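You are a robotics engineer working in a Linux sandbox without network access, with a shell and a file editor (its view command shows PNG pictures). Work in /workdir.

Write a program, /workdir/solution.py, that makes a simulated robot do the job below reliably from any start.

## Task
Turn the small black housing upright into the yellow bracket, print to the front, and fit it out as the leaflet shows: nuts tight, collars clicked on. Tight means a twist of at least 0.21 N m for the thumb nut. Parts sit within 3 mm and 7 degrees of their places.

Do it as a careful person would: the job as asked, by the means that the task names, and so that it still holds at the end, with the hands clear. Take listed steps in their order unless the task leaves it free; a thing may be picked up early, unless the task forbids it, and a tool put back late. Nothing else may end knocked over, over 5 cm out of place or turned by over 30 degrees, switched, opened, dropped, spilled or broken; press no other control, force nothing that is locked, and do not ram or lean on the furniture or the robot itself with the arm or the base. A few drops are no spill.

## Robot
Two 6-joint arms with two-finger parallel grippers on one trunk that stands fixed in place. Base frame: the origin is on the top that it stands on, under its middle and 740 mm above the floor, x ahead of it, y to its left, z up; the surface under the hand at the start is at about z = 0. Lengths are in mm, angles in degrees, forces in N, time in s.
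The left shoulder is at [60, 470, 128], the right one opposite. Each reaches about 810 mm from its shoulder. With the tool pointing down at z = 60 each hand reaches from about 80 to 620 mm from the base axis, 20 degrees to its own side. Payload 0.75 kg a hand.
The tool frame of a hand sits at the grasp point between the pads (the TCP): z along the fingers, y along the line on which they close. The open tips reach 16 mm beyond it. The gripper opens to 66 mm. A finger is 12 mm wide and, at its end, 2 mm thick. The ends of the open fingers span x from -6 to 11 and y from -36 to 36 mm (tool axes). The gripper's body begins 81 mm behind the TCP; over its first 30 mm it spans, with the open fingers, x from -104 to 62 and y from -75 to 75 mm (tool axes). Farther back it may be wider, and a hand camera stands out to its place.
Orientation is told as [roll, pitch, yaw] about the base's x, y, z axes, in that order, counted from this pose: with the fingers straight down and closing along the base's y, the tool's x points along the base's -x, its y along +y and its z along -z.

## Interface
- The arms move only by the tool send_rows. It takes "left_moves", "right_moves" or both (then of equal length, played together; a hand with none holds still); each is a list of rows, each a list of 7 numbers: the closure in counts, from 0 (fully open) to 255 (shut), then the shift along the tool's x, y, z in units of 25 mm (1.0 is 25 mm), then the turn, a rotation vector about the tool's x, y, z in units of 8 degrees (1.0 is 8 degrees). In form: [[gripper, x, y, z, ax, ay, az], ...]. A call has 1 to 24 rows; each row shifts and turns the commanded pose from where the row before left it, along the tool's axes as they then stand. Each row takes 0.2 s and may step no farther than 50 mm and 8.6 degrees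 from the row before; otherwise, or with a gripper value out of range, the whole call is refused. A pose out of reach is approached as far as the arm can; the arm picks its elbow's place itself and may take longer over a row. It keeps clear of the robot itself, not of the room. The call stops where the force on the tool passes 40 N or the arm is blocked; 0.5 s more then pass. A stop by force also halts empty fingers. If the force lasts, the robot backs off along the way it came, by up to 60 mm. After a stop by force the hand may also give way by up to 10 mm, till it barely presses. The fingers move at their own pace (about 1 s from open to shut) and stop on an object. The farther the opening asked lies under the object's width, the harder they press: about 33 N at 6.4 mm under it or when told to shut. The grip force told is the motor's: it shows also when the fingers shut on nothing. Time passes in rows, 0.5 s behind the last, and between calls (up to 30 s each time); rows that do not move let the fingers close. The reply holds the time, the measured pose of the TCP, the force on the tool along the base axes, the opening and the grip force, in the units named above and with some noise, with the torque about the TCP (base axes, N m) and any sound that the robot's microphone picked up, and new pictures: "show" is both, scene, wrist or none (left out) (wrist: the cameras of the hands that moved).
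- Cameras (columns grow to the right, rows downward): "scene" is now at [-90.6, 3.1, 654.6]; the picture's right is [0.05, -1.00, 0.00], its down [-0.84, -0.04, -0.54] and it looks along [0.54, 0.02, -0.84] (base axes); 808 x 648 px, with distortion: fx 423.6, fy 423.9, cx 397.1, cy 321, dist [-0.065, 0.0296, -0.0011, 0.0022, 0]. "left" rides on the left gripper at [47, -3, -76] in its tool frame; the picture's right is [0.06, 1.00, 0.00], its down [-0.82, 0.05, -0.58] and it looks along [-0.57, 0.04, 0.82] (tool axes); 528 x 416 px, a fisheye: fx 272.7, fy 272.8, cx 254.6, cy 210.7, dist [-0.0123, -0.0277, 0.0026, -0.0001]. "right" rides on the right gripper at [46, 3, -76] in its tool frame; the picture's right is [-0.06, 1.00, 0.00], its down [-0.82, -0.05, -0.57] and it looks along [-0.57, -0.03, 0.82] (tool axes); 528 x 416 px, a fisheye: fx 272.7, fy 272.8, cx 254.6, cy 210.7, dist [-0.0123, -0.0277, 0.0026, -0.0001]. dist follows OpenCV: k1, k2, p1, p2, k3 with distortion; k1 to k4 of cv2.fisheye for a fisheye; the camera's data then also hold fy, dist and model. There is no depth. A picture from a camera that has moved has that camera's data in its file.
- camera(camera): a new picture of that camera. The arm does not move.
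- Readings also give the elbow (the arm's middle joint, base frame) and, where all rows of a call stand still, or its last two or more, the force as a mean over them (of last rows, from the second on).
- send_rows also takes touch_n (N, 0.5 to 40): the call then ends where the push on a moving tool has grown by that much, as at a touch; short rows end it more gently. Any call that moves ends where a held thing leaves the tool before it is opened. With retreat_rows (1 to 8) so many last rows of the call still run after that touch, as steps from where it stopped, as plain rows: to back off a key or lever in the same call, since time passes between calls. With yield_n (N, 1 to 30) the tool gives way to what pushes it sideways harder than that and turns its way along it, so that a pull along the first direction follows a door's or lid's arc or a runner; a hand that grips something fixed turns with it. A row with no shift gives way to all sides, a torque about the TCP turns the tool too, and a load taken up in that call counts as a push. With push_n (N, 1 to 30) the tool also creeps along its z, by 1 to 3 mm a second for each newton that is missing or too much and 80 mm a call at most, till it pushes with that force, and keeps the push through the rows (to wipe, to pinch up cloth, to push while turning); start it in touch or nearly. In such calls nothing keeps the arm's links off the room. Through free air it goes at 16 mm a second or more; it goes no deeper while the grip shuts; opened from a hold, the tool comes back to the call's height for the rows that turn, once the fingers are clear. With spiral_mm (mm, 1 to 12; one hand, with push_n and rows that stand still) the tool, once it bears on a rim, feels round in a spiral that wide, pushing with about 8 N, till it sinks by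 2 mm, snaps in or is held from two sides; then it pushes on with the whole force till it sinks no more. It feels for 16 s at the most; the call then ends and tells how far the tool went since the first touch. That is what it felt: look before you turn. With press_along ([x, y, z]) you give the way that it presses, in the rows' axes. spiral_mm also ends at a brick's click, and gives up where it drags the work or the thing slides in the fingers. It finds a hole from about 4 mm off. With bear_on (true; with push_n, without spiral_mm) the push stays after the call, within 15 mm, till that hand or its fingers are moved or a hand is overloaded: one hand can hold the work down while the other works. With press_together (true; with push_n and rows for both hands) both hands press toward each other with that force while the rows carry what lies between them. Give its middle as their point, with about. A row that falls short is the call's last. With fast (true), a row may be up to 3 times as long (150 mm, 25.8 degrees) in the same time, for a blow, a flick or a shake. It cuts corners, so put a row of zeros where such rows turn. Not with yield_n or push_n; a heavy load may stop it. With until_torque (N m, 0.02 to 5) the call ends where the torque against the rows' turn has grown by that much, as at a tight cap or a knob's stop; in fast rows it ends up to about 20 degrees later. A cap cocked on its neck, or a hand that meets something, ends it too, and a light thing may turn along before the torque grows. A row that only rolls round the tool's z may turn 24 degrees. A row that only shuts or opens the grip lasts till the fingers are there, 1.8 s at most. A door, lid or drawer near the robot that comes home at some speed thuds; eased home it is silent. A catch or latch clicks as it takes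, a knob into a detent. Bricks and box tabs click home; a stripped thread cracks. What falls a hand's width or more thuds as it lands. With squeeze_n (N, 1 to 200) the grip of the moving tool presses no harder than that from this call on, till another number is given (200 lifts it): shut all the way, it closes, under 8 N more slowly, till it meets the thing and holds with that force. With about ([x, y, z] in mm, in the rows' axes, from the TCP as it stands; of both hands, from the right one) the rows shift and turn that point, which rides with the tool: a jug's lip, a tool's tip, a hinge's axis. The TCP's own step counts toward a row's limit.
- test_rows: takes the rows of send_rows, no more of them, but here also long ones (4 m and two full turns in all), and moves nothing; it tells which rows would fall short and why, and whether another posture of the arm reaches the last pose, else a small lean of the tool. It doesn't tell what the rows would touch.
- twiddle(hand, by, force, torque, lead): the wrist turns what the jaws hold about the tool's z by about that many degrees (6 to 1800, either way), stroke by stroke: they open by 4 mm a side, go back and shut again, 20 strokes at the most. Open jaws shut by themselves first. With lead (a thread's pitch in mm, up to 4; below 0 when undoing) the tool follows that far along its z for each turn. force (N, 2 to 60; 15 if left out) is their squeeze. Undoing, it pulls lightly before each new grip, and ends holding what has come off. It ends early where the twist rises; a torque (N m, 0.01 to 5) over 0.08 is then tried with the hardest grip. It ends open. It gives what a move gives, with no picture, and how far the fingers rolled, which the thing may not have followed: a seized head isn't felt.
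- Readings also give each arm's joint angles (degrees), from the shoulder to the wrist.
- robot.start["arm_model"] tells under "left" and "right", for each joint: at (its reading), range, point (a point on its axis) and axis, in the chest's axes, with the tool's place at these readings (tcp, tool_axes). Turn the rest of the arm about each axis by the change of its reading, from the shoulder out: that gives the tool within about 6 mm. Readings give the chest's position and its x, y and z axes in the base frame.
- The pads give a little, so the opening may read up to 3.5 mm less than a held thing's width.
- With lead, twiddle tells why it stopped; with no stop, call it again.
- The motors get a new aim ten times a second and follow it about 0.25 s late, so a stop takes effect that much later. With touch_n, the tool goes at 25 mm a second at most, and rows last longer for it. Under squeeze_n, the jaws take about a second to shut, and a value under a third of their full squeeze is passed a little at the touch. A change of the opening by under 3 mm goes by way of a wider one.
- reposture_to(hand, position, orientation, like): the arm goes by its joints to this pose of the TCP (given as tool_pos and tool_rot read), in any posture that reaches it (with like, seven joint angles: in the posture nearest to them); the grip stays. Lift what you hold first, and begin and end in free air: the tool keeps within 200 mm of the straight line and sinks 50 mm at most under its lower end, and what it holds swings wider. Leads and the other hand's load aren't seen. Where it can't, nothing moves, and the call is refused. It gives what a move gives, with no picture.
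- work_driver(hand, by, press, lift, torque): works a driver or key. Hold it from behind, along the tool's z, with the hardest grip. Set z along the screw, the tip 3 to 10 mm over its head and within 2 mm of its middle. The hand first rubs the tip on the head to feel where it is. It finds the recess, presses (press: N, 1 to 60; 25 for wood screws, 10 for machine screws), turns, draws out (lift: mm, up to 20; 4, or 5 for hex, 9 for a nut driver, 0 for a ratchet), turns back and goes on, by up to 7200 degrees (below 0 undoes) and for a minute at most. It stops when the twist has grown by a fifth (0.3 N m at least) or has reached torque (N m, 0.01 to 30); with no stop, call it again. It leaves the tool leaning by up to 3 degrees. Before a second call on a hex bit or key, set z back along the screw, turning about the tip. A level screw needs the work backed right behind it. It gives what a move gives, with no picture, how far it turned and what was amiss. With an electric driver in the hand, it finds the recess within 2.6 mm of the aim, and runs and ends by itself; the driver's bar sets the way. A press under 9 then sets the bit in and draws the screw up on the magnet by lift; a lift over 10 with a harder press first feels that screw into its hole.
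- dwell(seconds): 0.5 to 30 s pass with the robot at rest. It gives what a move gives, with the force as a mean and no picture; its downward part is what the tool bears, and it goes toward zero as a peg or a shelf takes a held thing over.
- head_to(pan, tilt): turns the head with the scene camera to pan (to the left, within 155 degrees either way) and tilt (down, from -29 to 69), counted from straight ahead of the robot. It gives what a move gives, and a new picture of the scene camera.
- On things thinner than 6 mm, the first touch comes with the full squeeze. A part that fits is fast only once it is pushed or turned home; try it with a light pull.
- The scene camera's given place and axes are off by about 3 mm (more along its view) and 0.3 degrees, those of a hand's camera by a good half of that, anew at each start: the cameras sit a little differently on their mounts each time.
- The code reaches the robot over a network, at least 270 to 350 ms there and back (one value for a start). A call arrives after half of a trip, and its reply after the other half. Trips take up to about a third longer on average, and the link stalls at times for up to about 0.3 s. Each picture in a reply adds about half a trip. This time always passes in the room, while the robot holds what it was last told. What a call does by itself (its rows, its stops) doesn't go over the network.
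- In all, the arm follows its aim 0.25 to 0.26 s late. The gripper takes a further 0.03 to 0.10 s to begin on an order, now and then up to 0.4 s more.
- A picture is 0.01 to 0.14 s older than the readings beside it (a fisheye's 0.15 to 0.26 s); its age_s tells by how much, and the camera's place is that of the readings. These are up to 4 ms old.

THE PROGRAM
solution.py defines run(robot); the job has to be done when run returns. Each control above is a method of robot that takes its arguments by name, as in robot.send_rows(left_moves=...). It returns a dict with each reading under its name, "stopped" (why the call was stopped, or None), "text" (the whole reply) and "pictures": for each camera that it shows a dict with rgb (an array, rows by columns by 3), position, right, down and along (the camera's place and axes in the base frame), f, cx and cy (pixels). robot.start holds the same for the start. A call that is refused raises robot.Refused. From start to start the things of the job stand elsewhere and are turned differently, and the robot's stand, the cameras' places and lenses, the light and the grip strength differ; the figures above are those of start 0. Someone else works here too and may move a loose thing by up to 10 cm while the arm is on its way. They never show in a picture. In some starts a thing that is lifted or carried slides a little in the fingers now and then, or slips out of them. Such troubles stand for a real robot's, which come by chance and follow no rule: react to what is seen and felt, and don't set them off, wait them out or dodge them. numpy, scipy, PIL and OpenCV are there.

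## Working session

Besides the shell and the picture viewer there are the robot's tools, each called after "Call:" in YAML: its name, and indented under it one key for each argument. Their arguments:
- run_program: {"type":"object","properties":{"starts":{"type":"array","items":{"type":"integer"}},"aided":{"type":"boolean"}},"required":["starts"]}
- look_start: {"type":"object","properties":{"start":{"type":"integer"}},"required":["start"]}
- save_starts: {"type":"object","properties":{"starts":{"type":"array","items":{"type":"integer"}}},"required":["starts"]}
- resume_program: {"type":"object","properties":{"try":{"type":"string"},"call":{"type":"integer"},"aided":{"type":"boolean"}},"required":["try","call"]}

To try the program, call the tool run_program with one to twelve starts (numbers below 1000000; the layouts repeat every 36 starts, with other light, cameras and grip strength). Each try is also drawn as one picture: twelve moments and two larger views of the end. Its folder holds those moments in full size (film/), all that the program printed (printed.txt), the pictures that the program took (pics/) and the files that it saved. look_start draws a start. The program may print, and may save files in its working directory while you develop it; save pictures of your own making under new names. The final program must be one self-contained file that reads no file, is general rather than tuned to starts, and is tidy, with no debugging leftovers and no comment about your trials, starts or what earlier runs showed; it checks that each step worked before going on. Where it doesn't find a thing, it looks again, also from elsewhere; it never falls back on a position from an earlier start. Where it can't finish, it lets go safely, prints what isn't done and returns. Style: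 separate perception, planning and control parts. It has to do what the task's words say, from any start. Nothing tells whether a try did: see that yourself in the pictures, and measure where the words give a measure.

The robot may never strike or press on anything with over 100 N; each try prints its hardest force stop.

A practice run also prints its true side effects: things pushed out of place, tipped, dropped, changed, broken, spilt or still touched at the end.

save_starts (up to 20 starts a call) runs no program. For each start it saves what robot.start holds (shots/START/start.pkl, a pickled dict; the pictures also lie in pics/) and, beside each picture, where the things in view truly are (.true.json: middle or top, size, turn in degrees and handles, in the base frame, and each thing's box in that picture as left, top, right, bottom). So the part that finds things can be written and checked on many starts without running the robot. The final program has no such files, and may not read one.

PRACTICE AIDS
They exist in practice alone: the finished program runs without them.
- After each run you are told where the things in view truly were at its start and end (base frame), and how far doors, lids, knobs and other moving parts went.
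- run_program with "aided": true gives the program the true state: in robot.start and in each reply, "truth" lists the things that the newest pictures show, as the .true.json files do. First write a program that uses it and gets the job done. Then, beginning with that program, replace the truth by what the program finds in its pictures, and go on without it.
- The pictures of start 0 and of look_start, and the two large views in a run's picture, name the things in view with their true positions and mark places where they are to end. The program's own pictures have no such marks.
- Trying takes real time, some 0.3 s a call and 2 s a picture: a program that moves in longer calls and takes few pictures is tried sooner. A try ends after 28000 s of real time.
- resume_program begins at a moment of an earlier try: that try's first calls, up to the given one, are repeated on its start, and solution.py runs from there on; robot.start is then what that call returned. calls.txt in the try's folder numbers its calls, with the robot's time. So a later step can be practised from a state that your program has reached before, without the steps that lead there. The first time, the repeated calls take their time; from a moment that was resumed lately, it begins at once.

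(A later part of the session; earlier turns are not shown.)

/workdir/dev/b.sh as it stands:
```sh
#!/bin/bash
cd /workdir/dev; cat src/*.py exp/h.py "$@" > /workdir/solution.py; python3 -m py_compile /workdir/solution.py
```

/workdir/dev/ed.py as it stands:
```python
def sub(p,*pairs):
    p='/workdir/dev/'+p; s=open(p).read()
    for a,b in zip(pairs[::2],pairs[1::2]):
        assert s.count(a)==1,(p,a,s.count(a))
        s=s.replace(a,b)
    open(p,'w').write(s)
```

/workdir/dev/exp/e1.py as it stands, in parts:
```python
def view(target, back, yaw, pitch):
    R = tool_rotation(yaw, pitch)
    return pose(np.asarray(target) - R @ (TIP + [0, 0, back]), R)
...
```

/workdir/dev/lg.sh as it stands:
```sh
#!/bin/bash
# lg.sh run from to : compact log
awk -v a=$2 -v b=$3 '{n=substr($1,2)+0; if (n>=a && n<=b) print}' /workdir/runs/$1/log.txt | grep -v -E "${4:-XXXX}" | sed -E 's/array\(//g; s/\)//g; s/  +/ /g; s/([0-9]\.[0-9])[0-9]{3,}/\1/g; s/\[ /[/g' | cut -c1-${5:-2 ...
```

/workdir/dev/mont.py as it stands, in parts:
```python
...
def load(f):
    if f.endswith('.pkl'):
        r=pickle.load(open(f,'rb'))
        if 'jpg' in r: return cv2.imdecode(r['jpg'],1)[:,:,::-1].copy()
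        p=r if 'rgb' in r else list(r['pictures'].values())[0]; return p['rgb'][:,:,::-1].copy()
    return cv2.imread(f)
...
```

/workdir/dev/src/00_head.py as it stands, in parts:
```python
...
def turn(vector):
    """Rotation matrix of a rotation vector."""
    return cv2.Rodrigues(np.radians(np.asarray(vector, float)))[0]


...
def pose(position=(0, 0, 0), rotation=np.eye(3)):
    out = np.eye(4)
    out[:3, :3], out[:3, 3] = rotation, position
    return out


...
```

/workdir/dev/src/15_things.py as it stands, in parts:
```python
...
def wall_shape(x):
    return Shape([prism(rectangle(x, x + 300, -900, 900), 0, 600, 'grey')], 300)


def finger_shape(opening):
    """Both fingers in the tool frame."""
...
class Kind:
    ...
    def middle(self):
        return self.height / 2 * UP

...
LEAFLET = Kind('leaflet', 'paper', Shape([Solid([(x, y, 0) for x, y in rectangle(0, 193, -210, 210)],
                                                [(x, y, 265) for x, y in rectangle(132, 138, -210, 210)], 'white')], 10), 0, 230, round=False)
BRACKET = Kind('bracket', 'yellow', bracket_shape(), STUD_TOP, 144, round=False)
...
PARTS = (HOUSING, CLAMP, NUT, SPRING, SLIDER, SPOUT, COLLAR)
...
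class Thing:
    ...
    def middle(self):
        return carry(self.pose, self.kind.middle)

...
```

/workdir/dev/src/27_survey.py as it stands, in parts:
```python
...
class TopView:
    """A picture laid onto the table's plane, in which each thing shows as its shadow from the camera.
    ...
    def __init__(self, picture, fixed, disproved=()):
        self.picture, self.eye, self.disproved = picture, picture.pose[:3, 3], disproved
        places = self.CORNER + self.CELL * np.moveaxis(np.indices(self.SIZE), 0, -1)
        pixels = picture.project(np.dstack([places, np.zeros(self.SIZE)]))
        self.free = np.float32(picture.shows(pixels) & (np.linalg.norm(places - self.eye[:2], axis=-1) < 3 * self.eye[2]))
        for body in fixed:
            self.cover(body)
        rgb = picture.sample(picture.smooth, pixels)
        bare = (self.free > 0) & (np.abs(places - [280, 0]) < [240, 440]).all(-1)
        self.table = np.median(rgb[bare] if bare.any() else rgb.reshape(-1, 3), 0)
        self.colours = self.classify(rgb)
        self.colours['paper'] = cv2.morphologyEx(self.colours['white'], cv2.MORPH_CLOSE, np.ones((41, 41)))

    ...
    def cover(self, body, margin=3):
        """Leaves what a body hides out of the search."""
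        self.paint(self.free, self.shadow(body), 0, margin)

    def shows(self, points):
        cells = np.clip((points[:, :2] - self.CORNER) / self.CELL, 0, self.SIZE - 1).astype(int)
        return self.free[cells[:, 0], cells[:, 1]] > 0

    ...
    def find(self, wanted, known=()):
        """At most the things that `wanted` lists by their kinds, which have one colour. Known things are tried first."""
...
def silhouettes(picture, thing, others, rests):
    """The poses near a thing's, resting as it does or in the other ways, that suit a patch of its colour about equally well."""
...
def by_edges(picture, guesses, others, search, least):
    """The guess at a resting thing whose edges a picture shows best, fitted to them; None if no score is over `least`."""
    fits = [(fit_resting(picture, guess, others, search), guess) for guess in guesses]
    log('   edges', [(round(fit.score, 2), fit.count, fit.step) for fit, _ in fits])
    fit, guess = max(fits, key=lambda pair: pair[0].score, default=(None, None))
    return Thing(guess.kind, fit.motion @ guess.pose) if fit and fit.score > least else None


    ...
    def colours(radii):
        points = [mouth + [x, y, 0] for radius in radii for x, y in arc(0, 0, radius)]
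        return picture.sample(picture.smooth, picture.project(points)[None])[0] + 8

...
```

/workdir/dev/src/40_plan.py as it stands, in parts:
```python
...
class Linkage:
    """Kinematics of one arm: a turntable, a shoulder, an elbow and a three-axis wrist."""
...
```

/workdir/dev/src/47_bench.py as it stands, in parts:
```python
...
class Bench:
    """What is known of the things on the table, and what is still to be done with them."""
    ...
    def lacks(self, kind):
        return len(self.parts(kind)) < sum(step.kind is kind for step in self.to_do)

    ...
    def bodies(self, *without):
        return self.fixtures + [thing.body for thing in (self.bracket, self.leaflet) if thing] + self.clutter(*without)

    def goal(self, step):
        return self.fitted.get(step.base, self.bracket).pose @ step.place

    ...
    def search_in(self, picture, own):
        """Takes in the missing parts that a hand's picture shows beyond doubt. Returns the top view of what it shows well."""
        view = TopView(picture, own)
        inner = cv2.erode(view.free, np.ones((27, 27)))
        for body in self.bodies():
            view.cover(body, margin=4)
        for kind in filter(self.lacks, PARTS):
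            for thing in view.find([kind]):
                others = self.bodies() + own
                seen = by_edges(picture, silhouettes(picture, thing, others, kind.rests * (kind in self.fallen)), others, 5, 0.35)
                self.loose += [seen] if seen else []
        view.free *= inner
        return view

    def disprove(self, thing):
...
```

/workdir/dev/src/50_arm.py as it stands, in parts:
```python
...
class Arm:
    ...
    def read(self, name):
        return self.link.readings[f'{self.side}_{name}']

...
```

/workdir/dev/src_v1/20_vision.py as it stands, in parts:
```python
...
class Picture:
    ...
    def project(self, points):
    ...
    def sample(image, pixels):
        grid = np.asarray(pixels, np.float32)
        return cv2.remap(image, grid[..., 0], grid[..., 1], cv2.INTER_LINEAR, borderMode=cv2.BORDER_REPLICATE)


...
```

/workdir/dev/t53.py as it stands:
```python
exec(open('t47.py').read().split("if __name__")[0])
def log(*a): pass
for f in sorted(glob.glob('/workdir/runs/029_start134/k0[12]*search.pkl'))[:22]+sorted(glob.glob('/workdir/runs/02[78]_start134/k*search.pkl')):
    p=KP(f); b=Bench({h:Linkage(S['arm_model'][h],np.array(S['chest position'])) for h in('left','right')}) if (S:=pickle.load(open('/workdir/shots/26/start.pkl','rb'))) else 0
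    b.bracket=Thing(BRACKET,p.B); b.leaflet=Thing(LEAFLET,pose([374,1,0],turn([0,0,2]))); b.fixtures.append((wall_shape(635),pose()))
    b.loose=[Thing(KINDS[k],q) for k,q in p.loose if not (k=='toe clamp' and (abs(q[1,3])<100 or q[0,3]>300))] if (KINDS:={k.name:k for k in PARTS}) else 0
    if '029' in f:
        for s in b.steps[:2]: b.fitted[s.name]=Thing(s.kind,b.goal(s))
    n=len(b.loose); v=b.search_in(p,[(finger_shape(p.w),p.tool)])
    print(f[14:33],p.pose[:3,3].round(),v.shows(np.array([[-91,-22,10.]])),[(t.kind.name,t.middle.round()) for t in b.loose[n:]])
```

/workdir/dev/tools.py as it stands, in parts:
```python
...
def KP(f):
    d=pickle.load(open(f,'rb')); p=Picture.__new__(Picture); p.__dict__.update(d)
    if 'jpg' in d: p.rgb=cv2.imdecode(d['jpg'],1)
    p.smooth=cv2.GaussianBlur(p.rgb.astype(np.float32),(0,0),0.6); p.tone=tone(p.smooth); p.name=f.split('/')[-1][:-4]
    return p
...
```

```bash
cd /workdir/dev; cat src/60_job.py; cat exp/h.py
```

```text
# ======================================================================================
# Control: the job
# ======================================================================================

class Job:
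    def __init__(self, robot):
        self.link = Link(robot)
        self.arms = {side: Arm(self.link, side) for side in ('left', 'right')}
        self.bench = Bench({side: arm.linkage for side, arm in self.arms.items()})

    def tasks(self):
        """What has to be done, in order."""
        yield 'find the bracket', self.find_bracket
        for side in self.arms:
            yield f'calibrate the {side} arm', partial(self.calibrate, side)
        yield 'take stock', self.take_stock
        for step in self.bench.steps:
            yield f'fit the {step.name}', partial(self.fit, step)
            if step.kind is NUT:
                yield f'tighten the {step.name}', partial(self.screw_down, step)

    def insist(self, name, task, tries=7):
        """Tries a task until it has worked, and withdraws after each try that has not. Tells whether it has."""
        for _ in range(tries):
            try:
                task()
                return True
            except Trouble as trouble:
                print(f'Could not {name}: {trouble}.')
                log('TROUBLE', name, trouble)
                if isinstance(trouble, Mishap):
                    self.bench.fallen.add(trouble.kind)
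                    self.bench.lost[trouble.kind] = trouble.place
                self.withdraw()
        return False

    # ---- moving about

    def go(self, arm, goal):
        """Takes a clear route to a tool pose."""
        load = (arm.held.kind.shape, arm.in_hand) if arm.held else None
        opening = max(arm.opening, FULL_OPENING * (1 - arm.closure / 255))
        path = plan_route(Surroundings(arm.linkage, self.bench.bodies(), opening, load), arm.tool, goal)
        if path:
            arm.parked = False
            if arm.follow(path):
                return
        self.bench.failed.append((arm.side, goal))
        raise Trouble('the arm was stopped on its way' if path else 'there is no clear route')

    def park(self, *arms):
        for arm in arms or self.arms.values():
            if not arm.parked:
                self.go(arm, parking_pose(arm.linkage))
                arm.parked = True

    def use(self, side):
        """An arm, with the other one out of its way."""
        self.park(*(arm for arm in self.arms.values() if arm.side != side))
        return self.arms[side]

    def withdraw(self):
        """Leaves what a hand holds on the table, and parks the arms."""
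        for arm in self.arms.values():
            with suppress(Trouble):
                if arm.held:
                    self.put_away(arm)
            for _ in range(3):
                with suppress(Trouble):
                    if not arm.parked:
                        arm.relax()
                        if arm.closure == closure_for(0):
                            arm.set_fingers(arm.opening + 10)
                        arm.rise(45)
                        self.park(arm)

    # ---- looking

    def survey(self):
        """Takes in the table with the scene camera, and returns its top view."""
        self.park()
        picture = self.link.picture('scene')
        correct_scene_camera(picture, [arm.linkage.shoulder for arm in self.arms.values()])
        view = self.bench.take_in(picture)
        keep(picture, 'scene', B=self.bench.bracket and self.bench.bracket.pose, loose=[(t.kind.name, t.pose) for t in self.bench.loose])
        log('SURVEY', *[f'{t.kind.name[-6:]}{t.middle[:2].round()}' + ('' if t.pose[2, 2] > 0.9 else 'L') for t in self.bench.loose], self.bench.leaflet and self.bench.leaflet.pose[:2, 3])
        return view

    def find_bracket(self):
        self.bench.take_in(self.link.picture('scene'))
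        self.park()
        self.bench.bracket, self.bench.loose = None, []  # the arms may have hidden them in part
        self.bench.find_wall(self.link.picture('scene'))
        self.survey()
        for pan in (35, -35, 0):
            if not self.bench.bracket:
                self.link.call('head_to', pan=pan, tilt=50)
                self.survey()
        if not self.bench.bracket:
            raise Trouble('it is not to be seen')

    def observe(self, arm):
        """A picture from a hand at rest, whose pose is corrected by the bracket in it."""
        arm.relax()
        picture = arm.look()
        fit = arm.localise(picture, [self.bench.bracket.body], self.bench.clutter())
        log('localise', round(fit.score, 2), fit.count, fit.step)
        return picture

    def looks_at(self, target, count):
        """So many hands' pictures of a point, from different sides, each with its arm."""
        for side, view in itertools.islice(self.bench.views_of(target), 0, None, 3):
            with suppress(Trouble):
                arm = self.use(side)
                arm.closure = closure_for(FULL_OPENING)
                self.go(arm, view)
                count -= 1
                yield arm, self.observe(arm)
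            if count == 0:
                return

    def search(self, kind, view):
        """Looks with the hands where a part was lost and where the scene camera cannot, until none of a kind is missing."""
        bench = self.bench
        places = bench.hiding_places(view)
        first = [bench.lost[kind] * [1, 1, 0] + 10 * UP] if kind in bench.lost else []
        for _ in range(24):
            if not bench.lacks(kind) or not len(places):
                break
            place = first.pop() if first else bench.likeliest(places, kind)
            log('SEARCH', place, len(places))
            if look := next(self.looks_at(place, 1), None):
                arm, picture = look
                places = places[~bench.search_in(picture, arm.own_bodies(picture)).shows(places)]
                keep(picture, 'search', B=bench.bracket.pose, w=arm.opening, loose=[(t.kind.name, t.pose) for t in bench.loose])
            places = places[np.linalg.norm(places - place, axis=1) > (30 if look else 80)]
        if bench.lacks(kind):
            bench.disproved.clear()
            raise Trouble(f'a {kind.name} is not to be seen')

    def take_stock(self):
        """Looks for the parts that are hidden from the outset. What is not found is looked for again when it is needed."""
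        for kind in filter(self.bench.lacks, PARTS):
            with suppress(Trouble):
                self.search(kind, self.survey())

    def calibrate(self, side):
        """Learns an arm's errors from a few views of the bracket."""
        arm, good = self.use(side), 0
        for goal in calibration_views(Surroundings(arm.linkage, self.bench.bodies(), FULL_OPENING), self.bench.bracket):
            with suppress(Trouble):
                self.go(arm, goal)
                arm.relax()
                picture = arm.look()
                arm.calibrate_mount(picture)
                fit = arm.localise(picture, [self.bench.bracket.body], self.bench.clutter())
                log('calibrate', arm.side, arm.mount[:3, 3], round(fit.score, 2), fit.count, fit.step)
                keep(picture, 'cal', B=self.bench.bracket.pose)
                good += fit.score > 0.7
            if good == 4:
                return
        if good < 2:
            raise Trouble('its camera does not find the bracket')

    # ---- picking up and putting down

    def pick(self, arm, thing, grasp):
        """Takes a thing up, or returns False if it turns out to rest elsewhere."""
        kind, bench = thing.kind, self.bench
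        arm.closure = closure_for(bench.opening_for(arm.side, thing, thing.pose @ grasp))
        self.go(arm, shifted(thing.pose @ grasp, 42 * UP))
        picture = self.observe(arm)
        seen = locate(picture, thing, bench.bodies(thing) + arm.own_bodies(picture), kind in bench.fallen)
        keep(picture, 'measure', B=bench.bracket.pose, thing=(seen or thing).pose, kind=kind.name, w=arm.opening, prior=thing.pose)
        if not seen:
            bench.disprove(thing)
            bench.failed.append((arm.side, arm.tool))
            raise Trouble(f'the {kind.name} is not where it was')
        off, thing.pose = difference(seen.pose, thing.pose), seen.pose
        log('measure', kind.name, off)
        if np.linalg.norm(off) > 16:
            return False
        goal = thing.pose @ grasp
        if arm.come_down(goal):
            arm.set_fingers(0)
        log('closed', arm.opening, difference(goal, arm.tool))
        if abs(arm.opening - kind.width) > 7:
            bench.failed.append((arm.side, goal))
            raise Mishap(kind, goal, f'the fingers did not get hold of the {kind.name}')
        bench.loose.remove(thing)
        arm.take(thing, carry(grasp, TIP))
        arm.rise(30)
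        return True

    def measure_load(self, arm, picture):
        """Corrects the pose of the held thing in the hand."""
        others = [(finger_shape(arm.opening), picture.tool)] + self.bench.bodies()
        in_hand, score = fit_held(picture, arm.held.kind, arm.as_gripped, others)
        log('load', round(score, 2), carry(in_hand, arm.held.kind.grip) - carry(arm.as_gripped, arm.held.kind.grip), turn_vector(in_hand[:3, :3] @ arm.as_gripped[:3, :3].T))
        if score > 0.35:
            arm.in_hand = in_hand
        keep(picture, 'load', B=self.bench.bracket.pose, thing=picture.tool @ arm.in_hand, kind=arm.held.kind.name, w=arm.opening, gripped=arm.as_gripped, fitted=[(t.kind.name, t.pose) for t in self.bench.placed])

    def hold_at(self, arm, frame):
        """Brings the held thing to a pose, also if it has slid in the fingers on the way. Returns a picture from there."""
        for _ in range(3):
            self.go(arm, frame @ inverse(arm.in_hand))
            picture, before = self.observe(arm), arm.in_hand
            self.measure_load(arm, picture)
            if np.linalg.norm(difference(arm.in_hand, before) * [1, 1, 1, 2, 2, 2]) < 8:
                return picture
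            arm.as_gripped = arm.in_hand
        raise Trouble(f'the {arm.held.kind.name} does not stay put in the fingers')

    def set_down(self, arm, goal):
        """Leaves the held thing on the table."""
        thing = arm.held
        self.hold_at(arm, shifted(goal, 26 * UP))
        arm.lower(goal @ inverse(arm.in_hand), (14, 6), carry(arm.in_hand, thing.kind.middle))
        arm.sink(20)
        log('down', difference(arm.tool @ arm.in_hand, goal), arm.read('force'))
        thing.pose = shifted(goal, difference(arm.tool @ arm.in_hand, goal)[:3] * [1, 1, 0])
        self.bench.loose.append(thing)
        arm.let_go()

    def put_away(self, arm):
        """Frees a hand: onto a free spot if there is a way to one, else onto what is under it."""
        for goal in itertools.islice(self.bench.chooser(arm.held).ways_down(arm.side, arm.tool, arm.in_hand), 4):
            with suppress(Trouble):
                self.set_down(arm, goal)
            if not arm.held:
                return
        arm.sink(300)
        arm.let_go()

    def make_room(self):
        """Moves the parts that the upright housing would put out of reach."""
        for _ in range(5):
            thing, transfer = self.bench.plan_clearing()
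            if not thing:
                return
            log('CLEAR', thing.kind.name, thing.middle, transfer.side, tool_angles(transfer.grasp), transfer.goal[:3, 3])
            arm = self.use(transfer.side)
            if self.pick(arm, thing, transfer.grasp):
                self.set_down(arm, transfer.goal)

    def bring(self, step):
        """Gets a part for a step into a hand, by way of the table if need be. Returns the arm and the part's goal."""
        for _ in range(6):
            thing, plan = self.bench.plan(step)
            if not plan:
                for thing in self.bench.parts(step.kind):
                    self.bench.disprove(thing)  # a closer look may show that it rests otherwise
                raise Trouble(f'no {step.kind.name} can be reached')
            log('PLAN', step.name, thing.pose[:3, 3], [(t.side, tool_angles(t.grasp), t.goal[:3, 3], round(t.effort)) for t in plan])
            arm = self.use(plan[0].side)
            if self.pick(arm, thing, plan[0].grasp):
                if len(plan) == 1:
                    return arm, plan[0].goal
                self.set_down(arm, plan[0].goal)
        raise Trouble(f'the {step.kind.name} does not get to its place')

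    # ---- fitting

    def on_seat(self, arm, picture, step, goal):
        """The goal, corrected by where a picture shows the tower or the spout that the part goes to."""
        if not step.base:
            return goal
        base = self.bench.fitted[step.base]
        fit = fit_seat(picture, base, step.place[:3, 3] + step.entry * UP, arm.own_bodies(picture) + self.bench.bodies(base))
        log('seat', round(fit.score, 2), fit.count, fit.step)
        return fit.motion @ goal if fit.score > 0.4 and fit.count > 18 else goal

    def align(self, arm, step, goal):
        """Holds the part just over its place, lined up by the camera. Returns the corrected goal."""
        picture = self.hold_at(arm, goal @ pose(step.aside + (step.entry + 24) * UP))
        near = self.on_seat(arm, picture, step, goal) @ pose(np.multiply(step.aside, 0.5))
        arm.lower(near @ inverse(arm.in_hand), (step.entry + 18, step.entry + 12), carry(arm.in_hand, step.point))
        picture = self.observe(arm)
        self.measure_load(arm, picture)
        goal = self.on_seat(arm, picture, step, goal)
        if Surroundings(arm.linkage, self.bench.bodies(), arm.opening).clearance(goal @ inverse(arm.in_hand)) < -4:
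            raise Trouble(f'the {step.kind.name} has shifted too far in the fingers')
        return goal

    def insert(self, arm, step, goal, offset):
        """Feels the held part into its place. Tells whether it is there."""
        clicks = self.link.clicks
        if not step.snug:
            arm.lower(goal @ inverse(arm.in_hand), (step.entry + 7, step.entry + 3), carry(arm.in_hand, step.point))
        elif arm.tip_in(shifted(goal, step.entry * UP), offset):
            self.measure_load(arm, self.observe(arm))
            goal = shifted(goal, difference(arm.tool @ arm.in_hand, goal)[:3] * [1, 1, 0])
        else:
            return False
        if not arm.feel_in(goal @ inverse(arm.in_hand), carry(arm.in_hand, step.point), step.within, twist=1.2 * (not step.kind.round)):
            return False
        if step.kind is COLLAR:
            return arm.click_on(clicks + 1) or arm.click_on(clicks + 1)
        self.measure_load(arm, self.observe(arm))
        log('home', difference(arm.tool @ arm.in_hand, goal))
        return carry(arm.tool @ arm.in_hand, step.point)[2] - carry(goal, step.point)[2] < step.within + 2

    def seat(self, arm, step, goal):
        """Gets the held part into its place, and returns that as it was seen."""
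        for offset in (0, -2, 2, 0) if step.snug else (0, 0, 0):
            seen = self.align(arm, step, goal)
            if self.insert(arm, step, seen, offset):
                return seen
            log('NOT IN', step.name)
            arm.rise(max(5, seen[2, 3] + step.entry + 15 - (arm.tool @ arm.in_hand)[2, 3]))
        self.bench.failed.append((arm.side, arm.tool))
        raise Trouble('it does not go in')

    def confirm(self, step, arm, picture):
        """Books a step as done if a hand's picture shows its part in place."""
        bench, thing = self.bench, self.bench.presumed
        keep(picture, 'after', B=bench.bracket.pose, w=arm.opening, thing=thing.pose, kind=thing.kind.name, fitted=[(t.kind.name, t.pose) for t in bench.fitted.values()])
        if step.sinks:
            thing = shows_in_bore(picture, step.kind, thing.pose[:3, 3] + (step.sinks + step.entry) * UP) and thing
        else:
            thing = find_in_place(picture, thing, bench.bodies(thing) + arm.own_bodies(picture))
        log('confirm', step.name, bool(thing))
        if thing:
            bench.fitted[step.name], bench.presumed = thing, None
        return bool(thing)

    def fit(self, step):
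        """One try at a step of the leaflet."""
        bench, view = self.bench, self.survey()
        if bench.lacks(step.kind):
            if bench.presumed and any(self.confirm(step, *look) for look in self.looks_at(bench.presumed.middle, 3)):
                return
            self.search(step.kind, view)
        bench.presumed = None
        if step.kind is HOUSING:
            self.make_room()
        goal = bench.goal(step)
        try:
            arm, goal = self.bring(step)
            goal = self.seat(arm, step, goal)
            arm.let_go()
        except Mishap:
            bench.presumed = Thing(step.kind, shifted(goal, -step.sinks * UP))
            raise
        bench.presumed = Thing(step.kind, shifted(goal, -step.sinks * UP))
        if not self.confirm(step, arm, self.observe(arm)):
            raise Trouble('it is not seen in its place')

    def screw_down(self, step):
        """Runs a nut down its stud in strokes of the last joint, and tightens it."""
        bench, nut = self.bench, self.bench.fitted[step.name]
        grip = bench.goal(step)[:3, 3] * [1, 1, 0] + (PEDESTAL_TOP + CLAMP.height + 8) * UP
        side, start, stroke = bench.plan_turning(nut, grip)
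        log('strokes', side, stroke, start is not None and tool_angles(start))
        if not side:
            raise Trouble('there is no room to turn it')
        arm, middle, wide = self.use(side), start @ pose(rotation=turn(stroke / 2 * UP)), NUT.width + 10
        arm.closure = closure_for(wide + 2)
        self.go(arm, shifted(middle, 36 * UP))
        self.observe(arm)
        arm.come_down(middle, FINGER_TIP * UP)

        def rolled():
            return turn_vector(start[:3, :3].T @ arm.tool[:3, :3])[2]

        turned, twist = 0.0, 0.0
        try:
            for _ in range(int(4000 / stroke) + 6):
                arm.roll(wide, -rolled())
                if not -3.5 < (climbed := -arm.miss(middle, FINGER_TIP * UP)[2]) < 1.8:
                    arm.lower(arm.tool, [-0.7 * climbed])
                if np.linalg.norm(arm.miss(middle, FINGER_TIP * UP)) > 6:
                    raise Trouble('the fingers are not round it')
                free = arm.roll(0, stroke, pace=24 if turned < 1800 else 12, until_torque=0.18)
                turned += rolled()
                log('stroke', round(turned), round(rolled()), -arm.miss(middle, FINGER_TIP * UP), arm.opening, round(arm.twist, 2), arm.read('force'))
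                if abs(arm.opening - NUT.width) > 4:
                    raise Trouble('the fingers have lost it')
                if not free:
                    arm.roll(wide, -rolled())
                    arm.set_fingers(0)
                    twist = arm.tighten(min(stroke, 39))
                    if twist > TWIST_ENOUGH:
                        break
        finally:
            arm.roll(wide, stroke / 2 - rolled())
        arm.rise(35)
        log('TIGHT', twist, turned)
        if twist <= TWIST_ENOUGH:
            raise Trouble('it does not get tight')
        nut.pose = pose(grip - 8 * UP)
        looks = itertools.chain([(arm, self.observe(arm))], self.looks_at(nut.middle, 3))
        if not any(find_in_place(picture, nut, bench.bodies(nut) + arm.own_bodies(picture)) for arm, picture in looks):
            raise Trouble('it is not seen down on its clamp')


def run(robot):
    job = Job(robot)
    tasks = list(job.tasks())
    while tasks and job.insist(*tasks[0]):
        tasks.pop(0)
    job.withdraw()
    print('Not done: ' + ', '.join(name for name, _ in tasks) + '.' if tasks else 'The cable guide is assembled.')


# ---------------- development harness ----------------
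import pickle, time, os, traceback
np.set_printoptions(suppress=True, precision=1, linewidth=250)
_LOG = open('log.txt', 'a', buffering=1)
def log(*a):
    __builtins__['print'](f'[{Spy.n}]', *a, file=_LOG) if isinstance(__builtins__, dict) else __builtins__.print(f'[{Spy.n}]', *a, file=_LOG)
class Spy:
    n = 0
    calls = []
    def __init__(self, robot):
        self.robot = robot; self.start = robot.start; self.Refused = robot.Refused; self.truth = robot.start.get('truth')
    def __getattr__(self, name):
        def call(**k):
            r = getattr(self.robot, name)(**k)
            Spy.n += 1
            if r.get('truth') is not None: self.truth = r['truth']
            extra = [l[:150] for l in r['text'].split('\n') if l.strip() and not l.startswith(('t:', 'left_', 'right_', 'chest', 'head pan', 'left joints allow', 'right joints allow', 'stops so far'))]
            if name != 'camera' and extra: log('    !', *extra)
            Spy.calls.append((Spy.n, name, k, {a: b for a, b in r.items() if a != 'pictures'}))
            return r
        return call
def keep(picture, tag, **more):
    d = dict(jpg=cv2.imencode('.png', picture.rgb)[1], pose=picture.pose, focal=picture.focal, middle=picture.middle, k=picture.k, fisheye=picture.fisheye,
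             tool=getattr(picture, 'tool', None), reading=getattr(picture, 'reading', None), **more)
    pickle.dump(d, open(f'k{Spy.n:04d}_{tag}.pkl', 'wb'))
def finish():
    pickle.dump(dict(calls=Spy.calls), open('calls.pkl', 'wb'))
def checkpoint(name, state):
    link = state.link; robot = link.robot; link.robot = None
    readings = link.readings; link.readings = {k: v for k, v in readings.items() if k != 'pictures'}
    class P(pickle.Pickler):
        def persistent_id(self, o):
            if isinstance(o, (Kind, Shape, type, dict)):
                for k, v in globals().items():
                    if o is v and k.isidentifier() and not k.startswith('__') and (not isinstance(o, type) or o.__module__ == Arm.__module__): return k
    with open(f'cp_{name}.pkl', 'wb') as f: P(f).dump((Spy.n, state))
    link.robot = robot; link.readings = readings
def restore(path, robot):
    class U(pickle.Unpickler):
        def persistent_load(self, k): return globals()[k]
    Spy.n, state = U(open(path, 'rb')).load()
    state.link.robot = robot; state.bench.steps = assembly_steps()
    return state
_insist = Job.insist
def insist(self, name, task, **k):
    checkpoint(name.replace('the ', '').replace(' ', '_'), self)
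    log('TASK', name, 't', self.link.readings['t'], 'cpu', round(time.process_time()))
    return _insist(self, name, task, **k)
Job.insist = insist
experiment = run
def run(robot):
    try: experiment(Spy(robot))
    except Exception: log(traceback.format_exc()); print(traceback.format_exc()[-120:])
    finally: log('END cpu', round(time.process_time())); finish()
```

```bash
cd /workdir/dev; ./b.sh /dev/null; cat t47.py | head -30; cat pre.py; cat > t54.py <<'E'
exec(open('t47.py').read().split("if __name__")[0])
def log(*a): print(*a)
ims=[]
for run,n in (('029_start134',217),('029_start134',233),('029_start134',249),('027_start134',35),('027_start134',65),('027_start134',77)):
    f=glob.glob(f'/workdir/runs/{run}/k{n:04d}*')[0]
    p=KP(f); S=pickle.load(open('/workdir/shots/26/start.pkl','rb')); b=Bench({h:Linkage(S['arm_model'][h],np.array(S['chest position'])) for h in('left','right')})
    b.bracket=Thing(BRACKET,p.B); b.leaflet=Thing(LEAFLET,pose([374,1,0],turn([0,0,2]))); b.fixtures.append((wall_shape(635),pose()))
    KINDS={k.name:k for k in PARTS}
    b.loose=[Thing(KINDS[k],q) for k,q in p.loose if not (k=='toe clamp' and (abs(q[1,3])<100 or q[0,3]>300))]
    if '029' in f:
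        for s in b.steps[:2]: b.fitted[s.name]=Thing(s.kind,b.goal(s))
    n=len(b.loose); v=b.search_in(p,[(finger_shape(p.w),p.tool)])
    print(f[14:33],v.table,p.pose[:3,3].round(),v.shows(np.array([[-91,-22,10.]])),[(t.kind.name,t.middle.round()) for t in b.loose[n:]])
    places = v.CORNER + v.CELL * np.moveaxis(np.indices(v.SIZE), 0, -1)
    rgb=p.sample(p.smooth,p.project(np.dstack([places,np.zeros(v.SIZE)])))
    a=np.uint8(rgb[:200,270:530,::-1]); g=np.uint8(np.dstack([v.colours['grey'],v.free,v.colours['grey']])[:200,270:530]*255)
    ims.append(np.vstack([a,g]))
cv2.imwrite('v.jpg',np.hstack(ims))
E
python3 t54.py
```

```text
exec(open('pre.py').read())
def log(*a): pass
import time
def bench_of(st):
    s=pickle.load(open(f'/workdir/shots/{st}/start.pkl','rb'))
    b=Bench({h:Linkage(s['arm_model'][h],np.array(s['chest position'])) for h in('left','right')})
    p=SP(st); correct_scene_camera(p,[l.shoulder for l in b.linkages.values()]); b.take_in(p)
    b.loose=[t for t in map(truth_thing,p.truth) if t]
    return b
if __name__=='__main__':
    b=bench_of(26); h=b.parts(HOUSING)[0]
    for pitch in (-48,48,-40,55):
        g=pointing(HOUSING.other_grip,0,pitch,TIP-5*UP)
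        print(pitch,[round(Surroundings(b.linkages['left'],[(HOUSING.shape,pose([300,200,0]))],41.5+e).clearance(pose([300,200,0])@g,table=False),1) for e in(8,14,20)],
          [round(Surroundings(b.linkages['left'],[(HOUSING.shape,pose([300,200,0]))],41.5+e).clearance(pose([300,200,0])@pointing(HOUSING.grip,0,pitch),table=False),1) for e in(8,14,20)])
    for to in ((46,290),(0,290),(-20,260),(100,295),(150,320)):
        h.pose=shifted(h.pose,np.r_[to-h.middle[:2],0]); t0=time.time()
        th,pl=b.plan(b.steps[0]); print(to,[(t.side,carry(t.grasp,TIP),tool_angles(t.grasp),t.goal[:3,3],round(t.effort)) for t in pl],round(time.time()-t0), pl and b.opening_for(pl[0].side,h,h.pose@pl[0].grasp))
import glob as _g
for _f in sorted(_g.glob('/workdir/dev/src/*.py')): exec(compile(open(_f).read(),_f,'exec'))
exec(open('/workdir/dev/tools.py').read())
029_start134/k0217_ [168.17 122.15  30.21] [-170.   80.  162.] [ True] []
   patch [ 73.57 -39.49] toe clamp 0.77
   patch [ 47.8  -50.29] toe clamp 0.64
   silhouettes [0.0]
   edges []
029_start134/k0233_ [167.92 123.81  19.54] [ -57. -107.  203.] [ True] []
029_start134/k0249_ [154.7  113.36  38.13] [-206.  -72.  162.] [False] []
027_start134/k0035_ [189.76 160.18  62.37] [-84. -53. 198.] [ True] []
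027_start134/k0065_ [167.79 134.09  26.51] [ -16. -105.  201.] [ True] []
   patch [-96.02 -20.26] toe clamp 0.77
   silhouettes [0.89]
   edges [(0.9, 155, array([-0.08,  0.12, -0.3 , -0.07, -0.13, -1.57]))]
027_start134/k0077_ [185.29 162.88 131.34] [-73. -79. 200.] [False] [('toe clamp', array([-94., -23.,   6.]))]
```

View /workdir/dev/v.jpg

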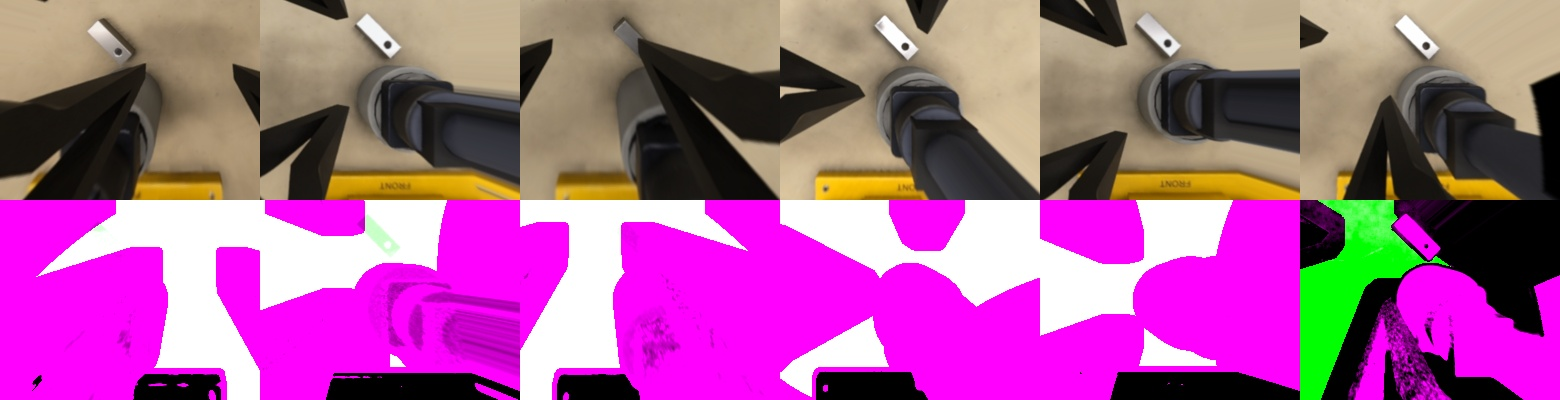

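```bash
cd /workdir/dev; cat > /tmp/e.py <<'E'
from ed import sub
sub('src/27_survey.py', "(np.abs(places - [280, 0]) < [240, 440]).all(-1)", "(np.abs(places - [200, 0]) < [320, 440]).all(-1)")
sub('src/47_bench.py', """        view = TopView(picture, own)
        inner = cv2.erode(view.free, np.ones((27, 27)))
        for body in self.bodies():
            view.cover(body, margin=4)
        for kind in filter(self.lacks, PARTS):
            for thing in view.find([kind]):
                others = self.bodies() + own
                seen = by_edges(picture, silhouettes(picture, thing, others, kind.rests * (kind in self.fallen)), others, 5, 0.35)
                self.loose += [seen] if seen else []
        view.free *= inner
        return view
""", """        view = TopView(picture, self.bodies() + own)
        inner = cv2.erode(view.free, np.ones((21, 21)))
        for kind in filter(self.lacks, PARTS):
            for thing in view.find([kind] * 3):
                others = self.bodies() + own
                seen = by_edges(picture, silhouettes(picture, thing, others, kind.rests * (kind in self.fallen)), others, 5, 0.35)
                self.loose += [seen] if seen and self.lacks(kind) else []
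        view.free = inner
        return view
""")
E
PYTHONPATH=. python3 /tmp/e.py; python3 t53.py; python3 t54.py | grep -v patch | cut -c1-200
```

```text
029_start134/k0129_ [404. 182. 207.] [False] []
029_start134/k0133_ [244.  -1. 208.] [False] []
029_start134/k0136_ [501. 287. 207.] [False] []
029_start134/k0140_ [-173.   80.  166.] [ True] [('toe clamp', array([-92., -25.,   5.]))]
029_start134/k0144_ [531. 298. 194.] [False] []
029_start134/k0147_ [215.  56. 205.] [False] []
029_start134/k0151_ [307.   5. 204.] [False] []
029_start134/k0156_ [-57. -86. 207.] [ True] [('toe clamp', array([-94., -24.,   6.]))]
029_start134/k0160_ [ 455. -379.  123.] [False] []
029_start134/k0164_ [ 61. 184. 128.] [False] []
029_start134/k0168_ [ 507. -266.  201.] [False] []
029_start134/k0172_ [133. 537. 211.] [False] []
029_start134/k0177_ [-96. -57. 201.] [ True] [('toe clamp', array([-94., -24.,   6.]))]
029_start134/k0183_ [-55. 512. 210.] [False] []
029_start134/k0186_ [-117.  518.  210.] [False] []
029_start134/k0191_ [ 134. -534.  210.] [False] []
029_start134/k0194_ [ -53. -514.  209.] [False] []
029_start134/k0197_ [-116. -519.  211.] [False] []
029_start134/k0206_ [402. 184. 207.] [False] []
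029_start134/k0210_ [244.  -2. 210.] [False] []
029_start134/k0213_ [504. 286. 207.] [False] []
029_start134/k0217_ [-170.   80.  162.] [ True] [('toe clamp', array([-92., -24.,   5.]))]
027_start134/k0035_ [-84. -53. 198.] [ True] [('toe clamp', array([-94., -23.,   6.]))]
027_start134/k0041_ [-56.  87. 201.] [ True] [('toe clamp', array([-92., -24.,   5.]))]
027_start134/k0046_ [ 35. -15. 198.] [False] []
027_start134/k0051_ [-96.  53. 196.] [False] []
027_start134/k0056_ [ 465. -331.  132.] [False] []
027_start134/k0060_ [ 34.  16. 200.] [False] []
027_start134/k0065_ [ -16. -105.  201.] [ True] [('toe clamp', array([-94., -23.,   6.]))]
027_start134/k0069_ [254. -74. 206.] [False] []
027_start134/k0073_ [306.  59. 203.] [False] []
027_start134/k0077_ [-73. -79. 200.] [ True] [('toe clamp', array([-94., -23.,   6.]))]
028_start134/k0035_ [-86. -53. 199.] [ True] [('toe clamp', array([-93., -23.,   6.]))]
028_start134/k0041_ [-55.  85. 200.] [ True] [('toe clamp', array([-92., -24.,   5.]))]
028_start134/k0046_ [ 36. -14. 198.] [False] []
028_start134/k0051_ [-96.  53. 199.] [False] [('toe clamp', array([-92., -24.,   5.]))]
028_start134/k0056_ [ 464. -332.  133.] [False] []
028_start134/k0060_ [ 34.  18. 198.] [False] []
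028_start134/k0065_ [ -17. -106.  202.] [ True] [('toe clamp', array([-94., -23.,   6.]))]
028_start134/k0069_ [254. -73. 205.] [False] []
028_start134/k0072_ [285. -19. 213.] [False] []
028_start134/k0141_ [ 508. -279.  206.] [False] []
028_start134/k0145_ [247.  -1. 202.] [False] []
028_start134/k0149_ [ 253. -336.  210.] [False] []
028_start134/k0153_ [-166.  -75.  167.] [ True] [('toe clamp', array([-94., -23.,   6.]))]
028_start134/k0156_ [285. -17. 206.] [False] []
028_start134/k0159_ [ 133. -537.  208.] [False] []
   silhouettes [0.91]
   edges [(0.97, 155, array([-0.82,  0.43, -1.37, -0.05, -0.14,  1.33]))]
029_start134/k0217_ [168.97 146.89 114.8 ] [-170.   80.  162.] [ True] [('toe clamp', array([-92., -24.,   5.]))]
   silhouettes [0.95]
   edges [(0.96, 158, array([ 0.89, -0.17,  0.25, -0.08, -0.12, -0.39]))]
029_start134/k0233_ [172.82 155.13 127.93] [ -57. -107.  203.] [ True] [('toe clamp', array([-95., -23.,   6.]))]
029_start134/k0249_ [168.19 150.56 122.05] [-206.  -72.  162.] [False] []
   silhouettes [0.91]
   edges [(0.76, 154, array([-0.94, -0.51, -0.12, -0.  , -0.05, -0.61]))]
027_start134/k0035_ [200.73 180.56 148.72] [-84. -53. 198.] [ True] [('toe clamp', array([-94., -23.,   6.]))]
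   silhouettes [0.94]
   edges [(0.95, 157, array([ 0.63, -1.26, -0.36, -0.11, -0.1 , -0.27]))]
027_start134/k0065_ [168.22 150.52 123.46] [ -16. -105.  201.] [ True] [('toe clamp', array([-94., -23.,   6.]))]
   silhouettes [0.91]
   edges [(0.9, 155, array([-0.15,  0.09, -0.3 , -0.07, -0.13, -1.57]))]
027_start134/k0077_ [190.44 171.24 139.95] [-73. -79. 200.] [ True] [('toe clamp', array([-94., -23.,   6.]))]
```

```bash
cd /workdir/dev; ./lg.sh /workdir/runs/029_start84 40 100 'lower|localise' 220 | head -70
```

```text
awk: fatal: cannot open file `/workdir/runs//workdir/runs/029_start84/log.txt' for reading: No such file or directory
```

```bash
cd /workdir/dev; ./lg.sh 029_start84 30 100 'lower|localise' 220 | head -60; echo ......;  ./lg.sh 029_start84 290 335 'lower|localise|stroke |tighten ' 220 | head -40
```

```text
[30] calibrate right [47.5 2.8 -78.4] 0.97 366 [0.2 -0.3 1.1 -0. -0.1 -0.1]
[30] TASK take stock t 66.6 cpu 16
[30] TASK fit the housing t 66.6 cpu 16
[32] SURVEY ousing[88. 288.]L collar[381. -177.] collar[293. -291.] mb nut[130. -210.] mb nut[60. -244.] spring[227. 340.] clamp[231. -419.] clamp[322. 90.] spout[185. -152.] spout[338. 250.] slider[332. 150.] [408.6 81.
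[32] PLAN housing [2.2 301.2 18.7] [('left', [0., -48., 0.], [350., 400., 0.], 9, ('left', [0., -10., 0.], [154.7, 49.7, 12. ], 7]
[35] edges [(0.78, 283, [-2.7, 1.4, 0.3, 0.1, -0.1, 0.4]]
[35] measure housing [-2.8 0.9 0.1 0.1 -0.1 0.4]
[40] closed 41.5 [0.8 -0.5 -0.4 -0.1 0. 0. ]
[44] load 0.13 [-0.4 -0. -0.3] [0.1 -0.1 -0.1]
[47] down [0.3 -4.6 -23.4 -0.5 0.1 0. ] [-0.9, 1.0, 0.4]
[50] PLAN housing [350.3 395.4 0. ] [('left', [0., -10., 0.], [154.7, 49.7, 12. ], 7]
[53] edges [(0.09, 320, [-1.5, 1. , -0.3, -0. , -0.1, -0.5]]
[53] TROUBLE fit the housing the housing is not where it was
[57] patch [385.9 393. ] housing 0.94
[57] patch [266. 345.5] spring 0.82
[57] SURVEY ousing[354. 380.]L collar[381. -177.] collar[293. -291.] mb nut[130. -210.] mb nut[60. -244.] spring[260. 340.]L clamp[231. -419.] clamp[322. 90.] spout[185. -152.] spout[338. 251.] slider[332. 150.] [408.6 8
[57] PLAN housing [431.9 340.7 18.7] [('left', [180., -48., 0.], [390., 400., 0.], 20, ('left', [180., -10., 0.], [154.7, 49.7, 12. ], 8]
[58] ! left hand out of reach, approached as far as the arm can: row 23 (row 23: the arm would meet the robot's body; short by 4.0 mm and 3.0 degrees
[58] TROUBLE fit the housing the arm was stopped on its way
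[62] SURVEY ousing[356. 379.]L collar[381. -177.] collar[293. -291.] mb nut[60. -244.] mb nut[130. -210.] spring[260. 340.]L clamp[231. -419.] clamp[322. 90.] spout[185. -152.] spout[338. 251.] slider[332. 150.] [408.6 8
[62] PLAN housing [433.3 339.2 18.7] [('left', [0., 40., 0.], [390., 400., 0.], 22, ('left', [0., -10., 0.], [154.7, 49.7, 12. ], 8]
[65] edges [(0.8, 195, [1.2, 4.4, 1.4, 0. , 0.1, 0.3]]
[65] measure housing [1.5 4.8 1.2 0. 0.1 0.3]
[70] closed 41.1 [0.9 1.7 0.7 0.1 0. 0.1]
[74] load 0.41 [5. 0.1 -1.8] [-0.8 30.1 -0.3]
[77] load 0.71 [0.7 -0.3 2.5] [0.4 -0.9 -0.7]
[80] down [-1.3 -1. -0.2 -0.3 0.3 -0.1] [0.5, -0.8, -0.2]
[83] PLAN housing [388.7 399. 0. ] [('left', [0., -10., 0.], [154.7, 49.7, 12. ], 8]
[86] edges [(0.69, 324, [-0.5, 0.8, -0. , -0. , -0.1, -0.6]]
[86] measure housing [-0.3 0.7 -0. -0. -0.1 -0.6]
[91] closed 41.5 [-0. -1.6 0.6 0.4 -0.3 0.4]
[95] load 0.51 [0.3 -0.5 -0.2] [0.4 0.1 0.2]
[99] load 0.55 [0.1 -0.5 -0.1] [0.4 0.5 0.1]
......
[290] TIGHT 0.4 2198.7
[292] in place 0.65 56 [-0. -0.2 0. 0.1 0. -0. ]
[292] TASK fit the left thumb nut t 682.8 cpu 192
[294] SURVEY collar[381. -177.] collar[293. -291.] mb nut[130. -210.] spring[260. 340.]L spout[185. -152.] spout[338. 251.] slider[332. 150.] [408.6 81.7]
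[294] PLAN left thumb nut [130.3 -210. 0. ] [('left', [120., 32., 0.], [154.7, 154.8, 80.1], 22]
[298] silhouettes [0.85]
[298] edges [(1.0, 59, [-0.7, -0.2, 0.3, -0. , 0. , -0. ]]
[298] measure thumb nut [-0.7 1.2 0.3 -0. 0. -0. ]
[307] closed 28.3 [-1.3 -0.7 -2. 3.3 0.6 -0.1]
[308] TROUBLE fit the left thumb nut there is no clear route
[312] load 0.79 [1.5 0.1 -0.1] [-0. 0.4 0. ]
[315] down [-1. -0.8 1. -0.5 0.1 0.1] [0.4, -0.6, 3.1]
[323] SURVEY collar[381. -177.] collar[293. -291.] mb nut[31. 161.] spring[260. 340.]L spout[183. -152.] spout[338. 251.] slider[332. 150.] [408.6 81.7]
[323] PLAN left thumb nut [30.5 160.7 0. ] [('left', [165., -12., 0.], [154.7, 154.8, 80.1], 8]
[326] silhouettes [0.49]
[326] edges []
[326] edges [(0.95, 64, [-2. , -0.6, 0.4, -0. , 0. , 0. ]]
[326] measure thumb nut [-2. -0.6 0.4 -0. 0. 0. ]
[331] closed 28.5 [0.9 0.7 1.3 0.1 -0. 0. ]
[335] load 0.98 [0.3 -0. 0.1] [0. -0.1 -0. ]
```

```bash
cd /workdir/dev; ./lg.sh 029_start86 236 290 'localise' 220 | head -70
```

```text
[237] tighten 0.32 28.8
[238] tighten 0.25 28.8
[239] tighten 0.26 28.8
[240] tighten 0.14 28.2
[241] tighten 0.19 28.2
[242] tighten 0.26 28.1
[243] tighten 0.3 28.1
[244] tighten 0.4 28.1
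[245] tighten 0.17 27.5
[246] tighten 0.43 27.7
[249] TIGHT 0.4 2181.4
[251] in place 0.77 58 [-0.6 0.1 0.1 0. -0. 0. ]
[251] TASK fit the left thumb nut t 517.7 cpu 98
[253] SURVEY collar[164. -310.] collar[211. -177.] mb nut[145. -191.] spring[19. 115.] spout[54. -229.] spout[306. -121.] slider[11. 163.] [374.3 82.9]
[253] PLAN left thumb nut [144.6 -191. 0. ] [('left', [120., 32., 0.], [152.6, 154.7, 80.1], 22]
[257] silhouettes [0.6]
[257] edges [(0.14, 62, [0.2, 0.9, 0.2, -0. , 0. , -0. ]]
[257] edges [(0.02, 59, [-0.1, -0.5, 0. , 0. , -0. , -0. ]]
[257] silhouettes [0.6, 0.94, 0.84, 0.9]
[257] edges [(0.79, 62, [0.3, -0.7, 0.1, 0. , -0. , -0. ], (0.58, 50, [0.2, -2.5, -0.3, -0. , -0. , -1.7], (0.41, 38, [-1.3, 0.9, 0.4, -0. , -0. , -0. ]]
[257] measure thumb nut [-24.9 56.9 0.1 0. -0. -0. ]
[257] PLAN left thumb nut [119.7 -134.1 0.1] [('left', [-75., -12., 0.], [152.6, 154.7, 80.1], 12]
[258] ! stopped in row 16 (left hand: the force on the tool passed its limit at 51 N (the readings are from after the stop; the commanded pose is now the me
[258] TROUBLE fit the left thumb nut the arm was stopped on its way
[263] SURVEY collar[162. -309.] collar[211. -177.] mb nut[124. -134.] spring[19. 115.] spout[54. -229.] spout[306. -121.] slider[11. 163.] [374.3 82.9]
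[263] PLAN left thumb nut [124.1 -134.1 0.1] [('left', [150., 12., 0.], [152.6, 154.7, 80.1], 22]
[263] TROUBLE fit the left thumb nut there is no clear route
[264] SURVEY collar[164. -310.] collar[211. -177.] mb nut[124. -134.] spring[21. 115.] spout[54. -229.] spout[306. -121.] slider[11. 163.] [374.3 82.9]
[264] PLAN left thumb nut [124.1 -134.1 0.1] [('left', [-15., -22., 0.], [152.6, 154.7, 80.1], 26]
[268] silhouettes [0.94]
[268] edges [(1.0, 65, [-0.7, 0.3, -0.1, -0. , -0. , 0. ]]
[268] measure thumb nut [-0.7 -1.1 -0.1 -0. -0. 0. ]
[269] lower 12 [5.5 1.3 -13.3] [-1.2 -0.3 0. ]
[270] lower 4 [5.1 1.5 -5.5] [-0.9 -0.3 -0.5]
[271] lower 0 [3.8 0.5 -1.6] [-0.3 -0.1 0.2]
[272] lower 12 [-13.7 1.3 -12.6] [-0. 1.3 1.1]
[273] lower 4 [-1.9 -1. -0.8] [0.2 -0.1 -0.3]
[274] lower 0 [0.1 -0.1 -1.5] [0.1 0. 0.1]
[276] closed 28.2 [-0.1 -0.1 1.5 0.2 0. 0.4]
[281] load 0.88 [-1.1 -0. -0.5] [0.1 -0.5 -0.1]
[282] lower 27.5 [1.5 1.7 -0.8] [-0.2 0.3 -0.2]
[283] lower 21.5 [-1.2 -0.6 1.4] [-0. -0. 0.2]
[285] load 0.91 [-0.8 0.1 -0.4] [0. 0.4 -0. ]
[286] lower 16.5 [-3.3 0.2 0.2] [0.4 0.2 0.1]
[287] lower 12.5 [0.2 -0.1 -0.4] [0. -0.1 -0.1]
[288] lower 8.1 [0.8 -1.2 2.9] [0.1 -0.7 0.3]
[288] feel 0 [0.8 -1.2 11. ] F [0.5, 2.1, 12.3]
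[290] lower 9.5 [0.4 -1.6 2. ] [-0. -0.5 0.2]
[290] feel 1 [0.4 -1.6 11.5] F [-0.1, 0.8, 0.8]
```

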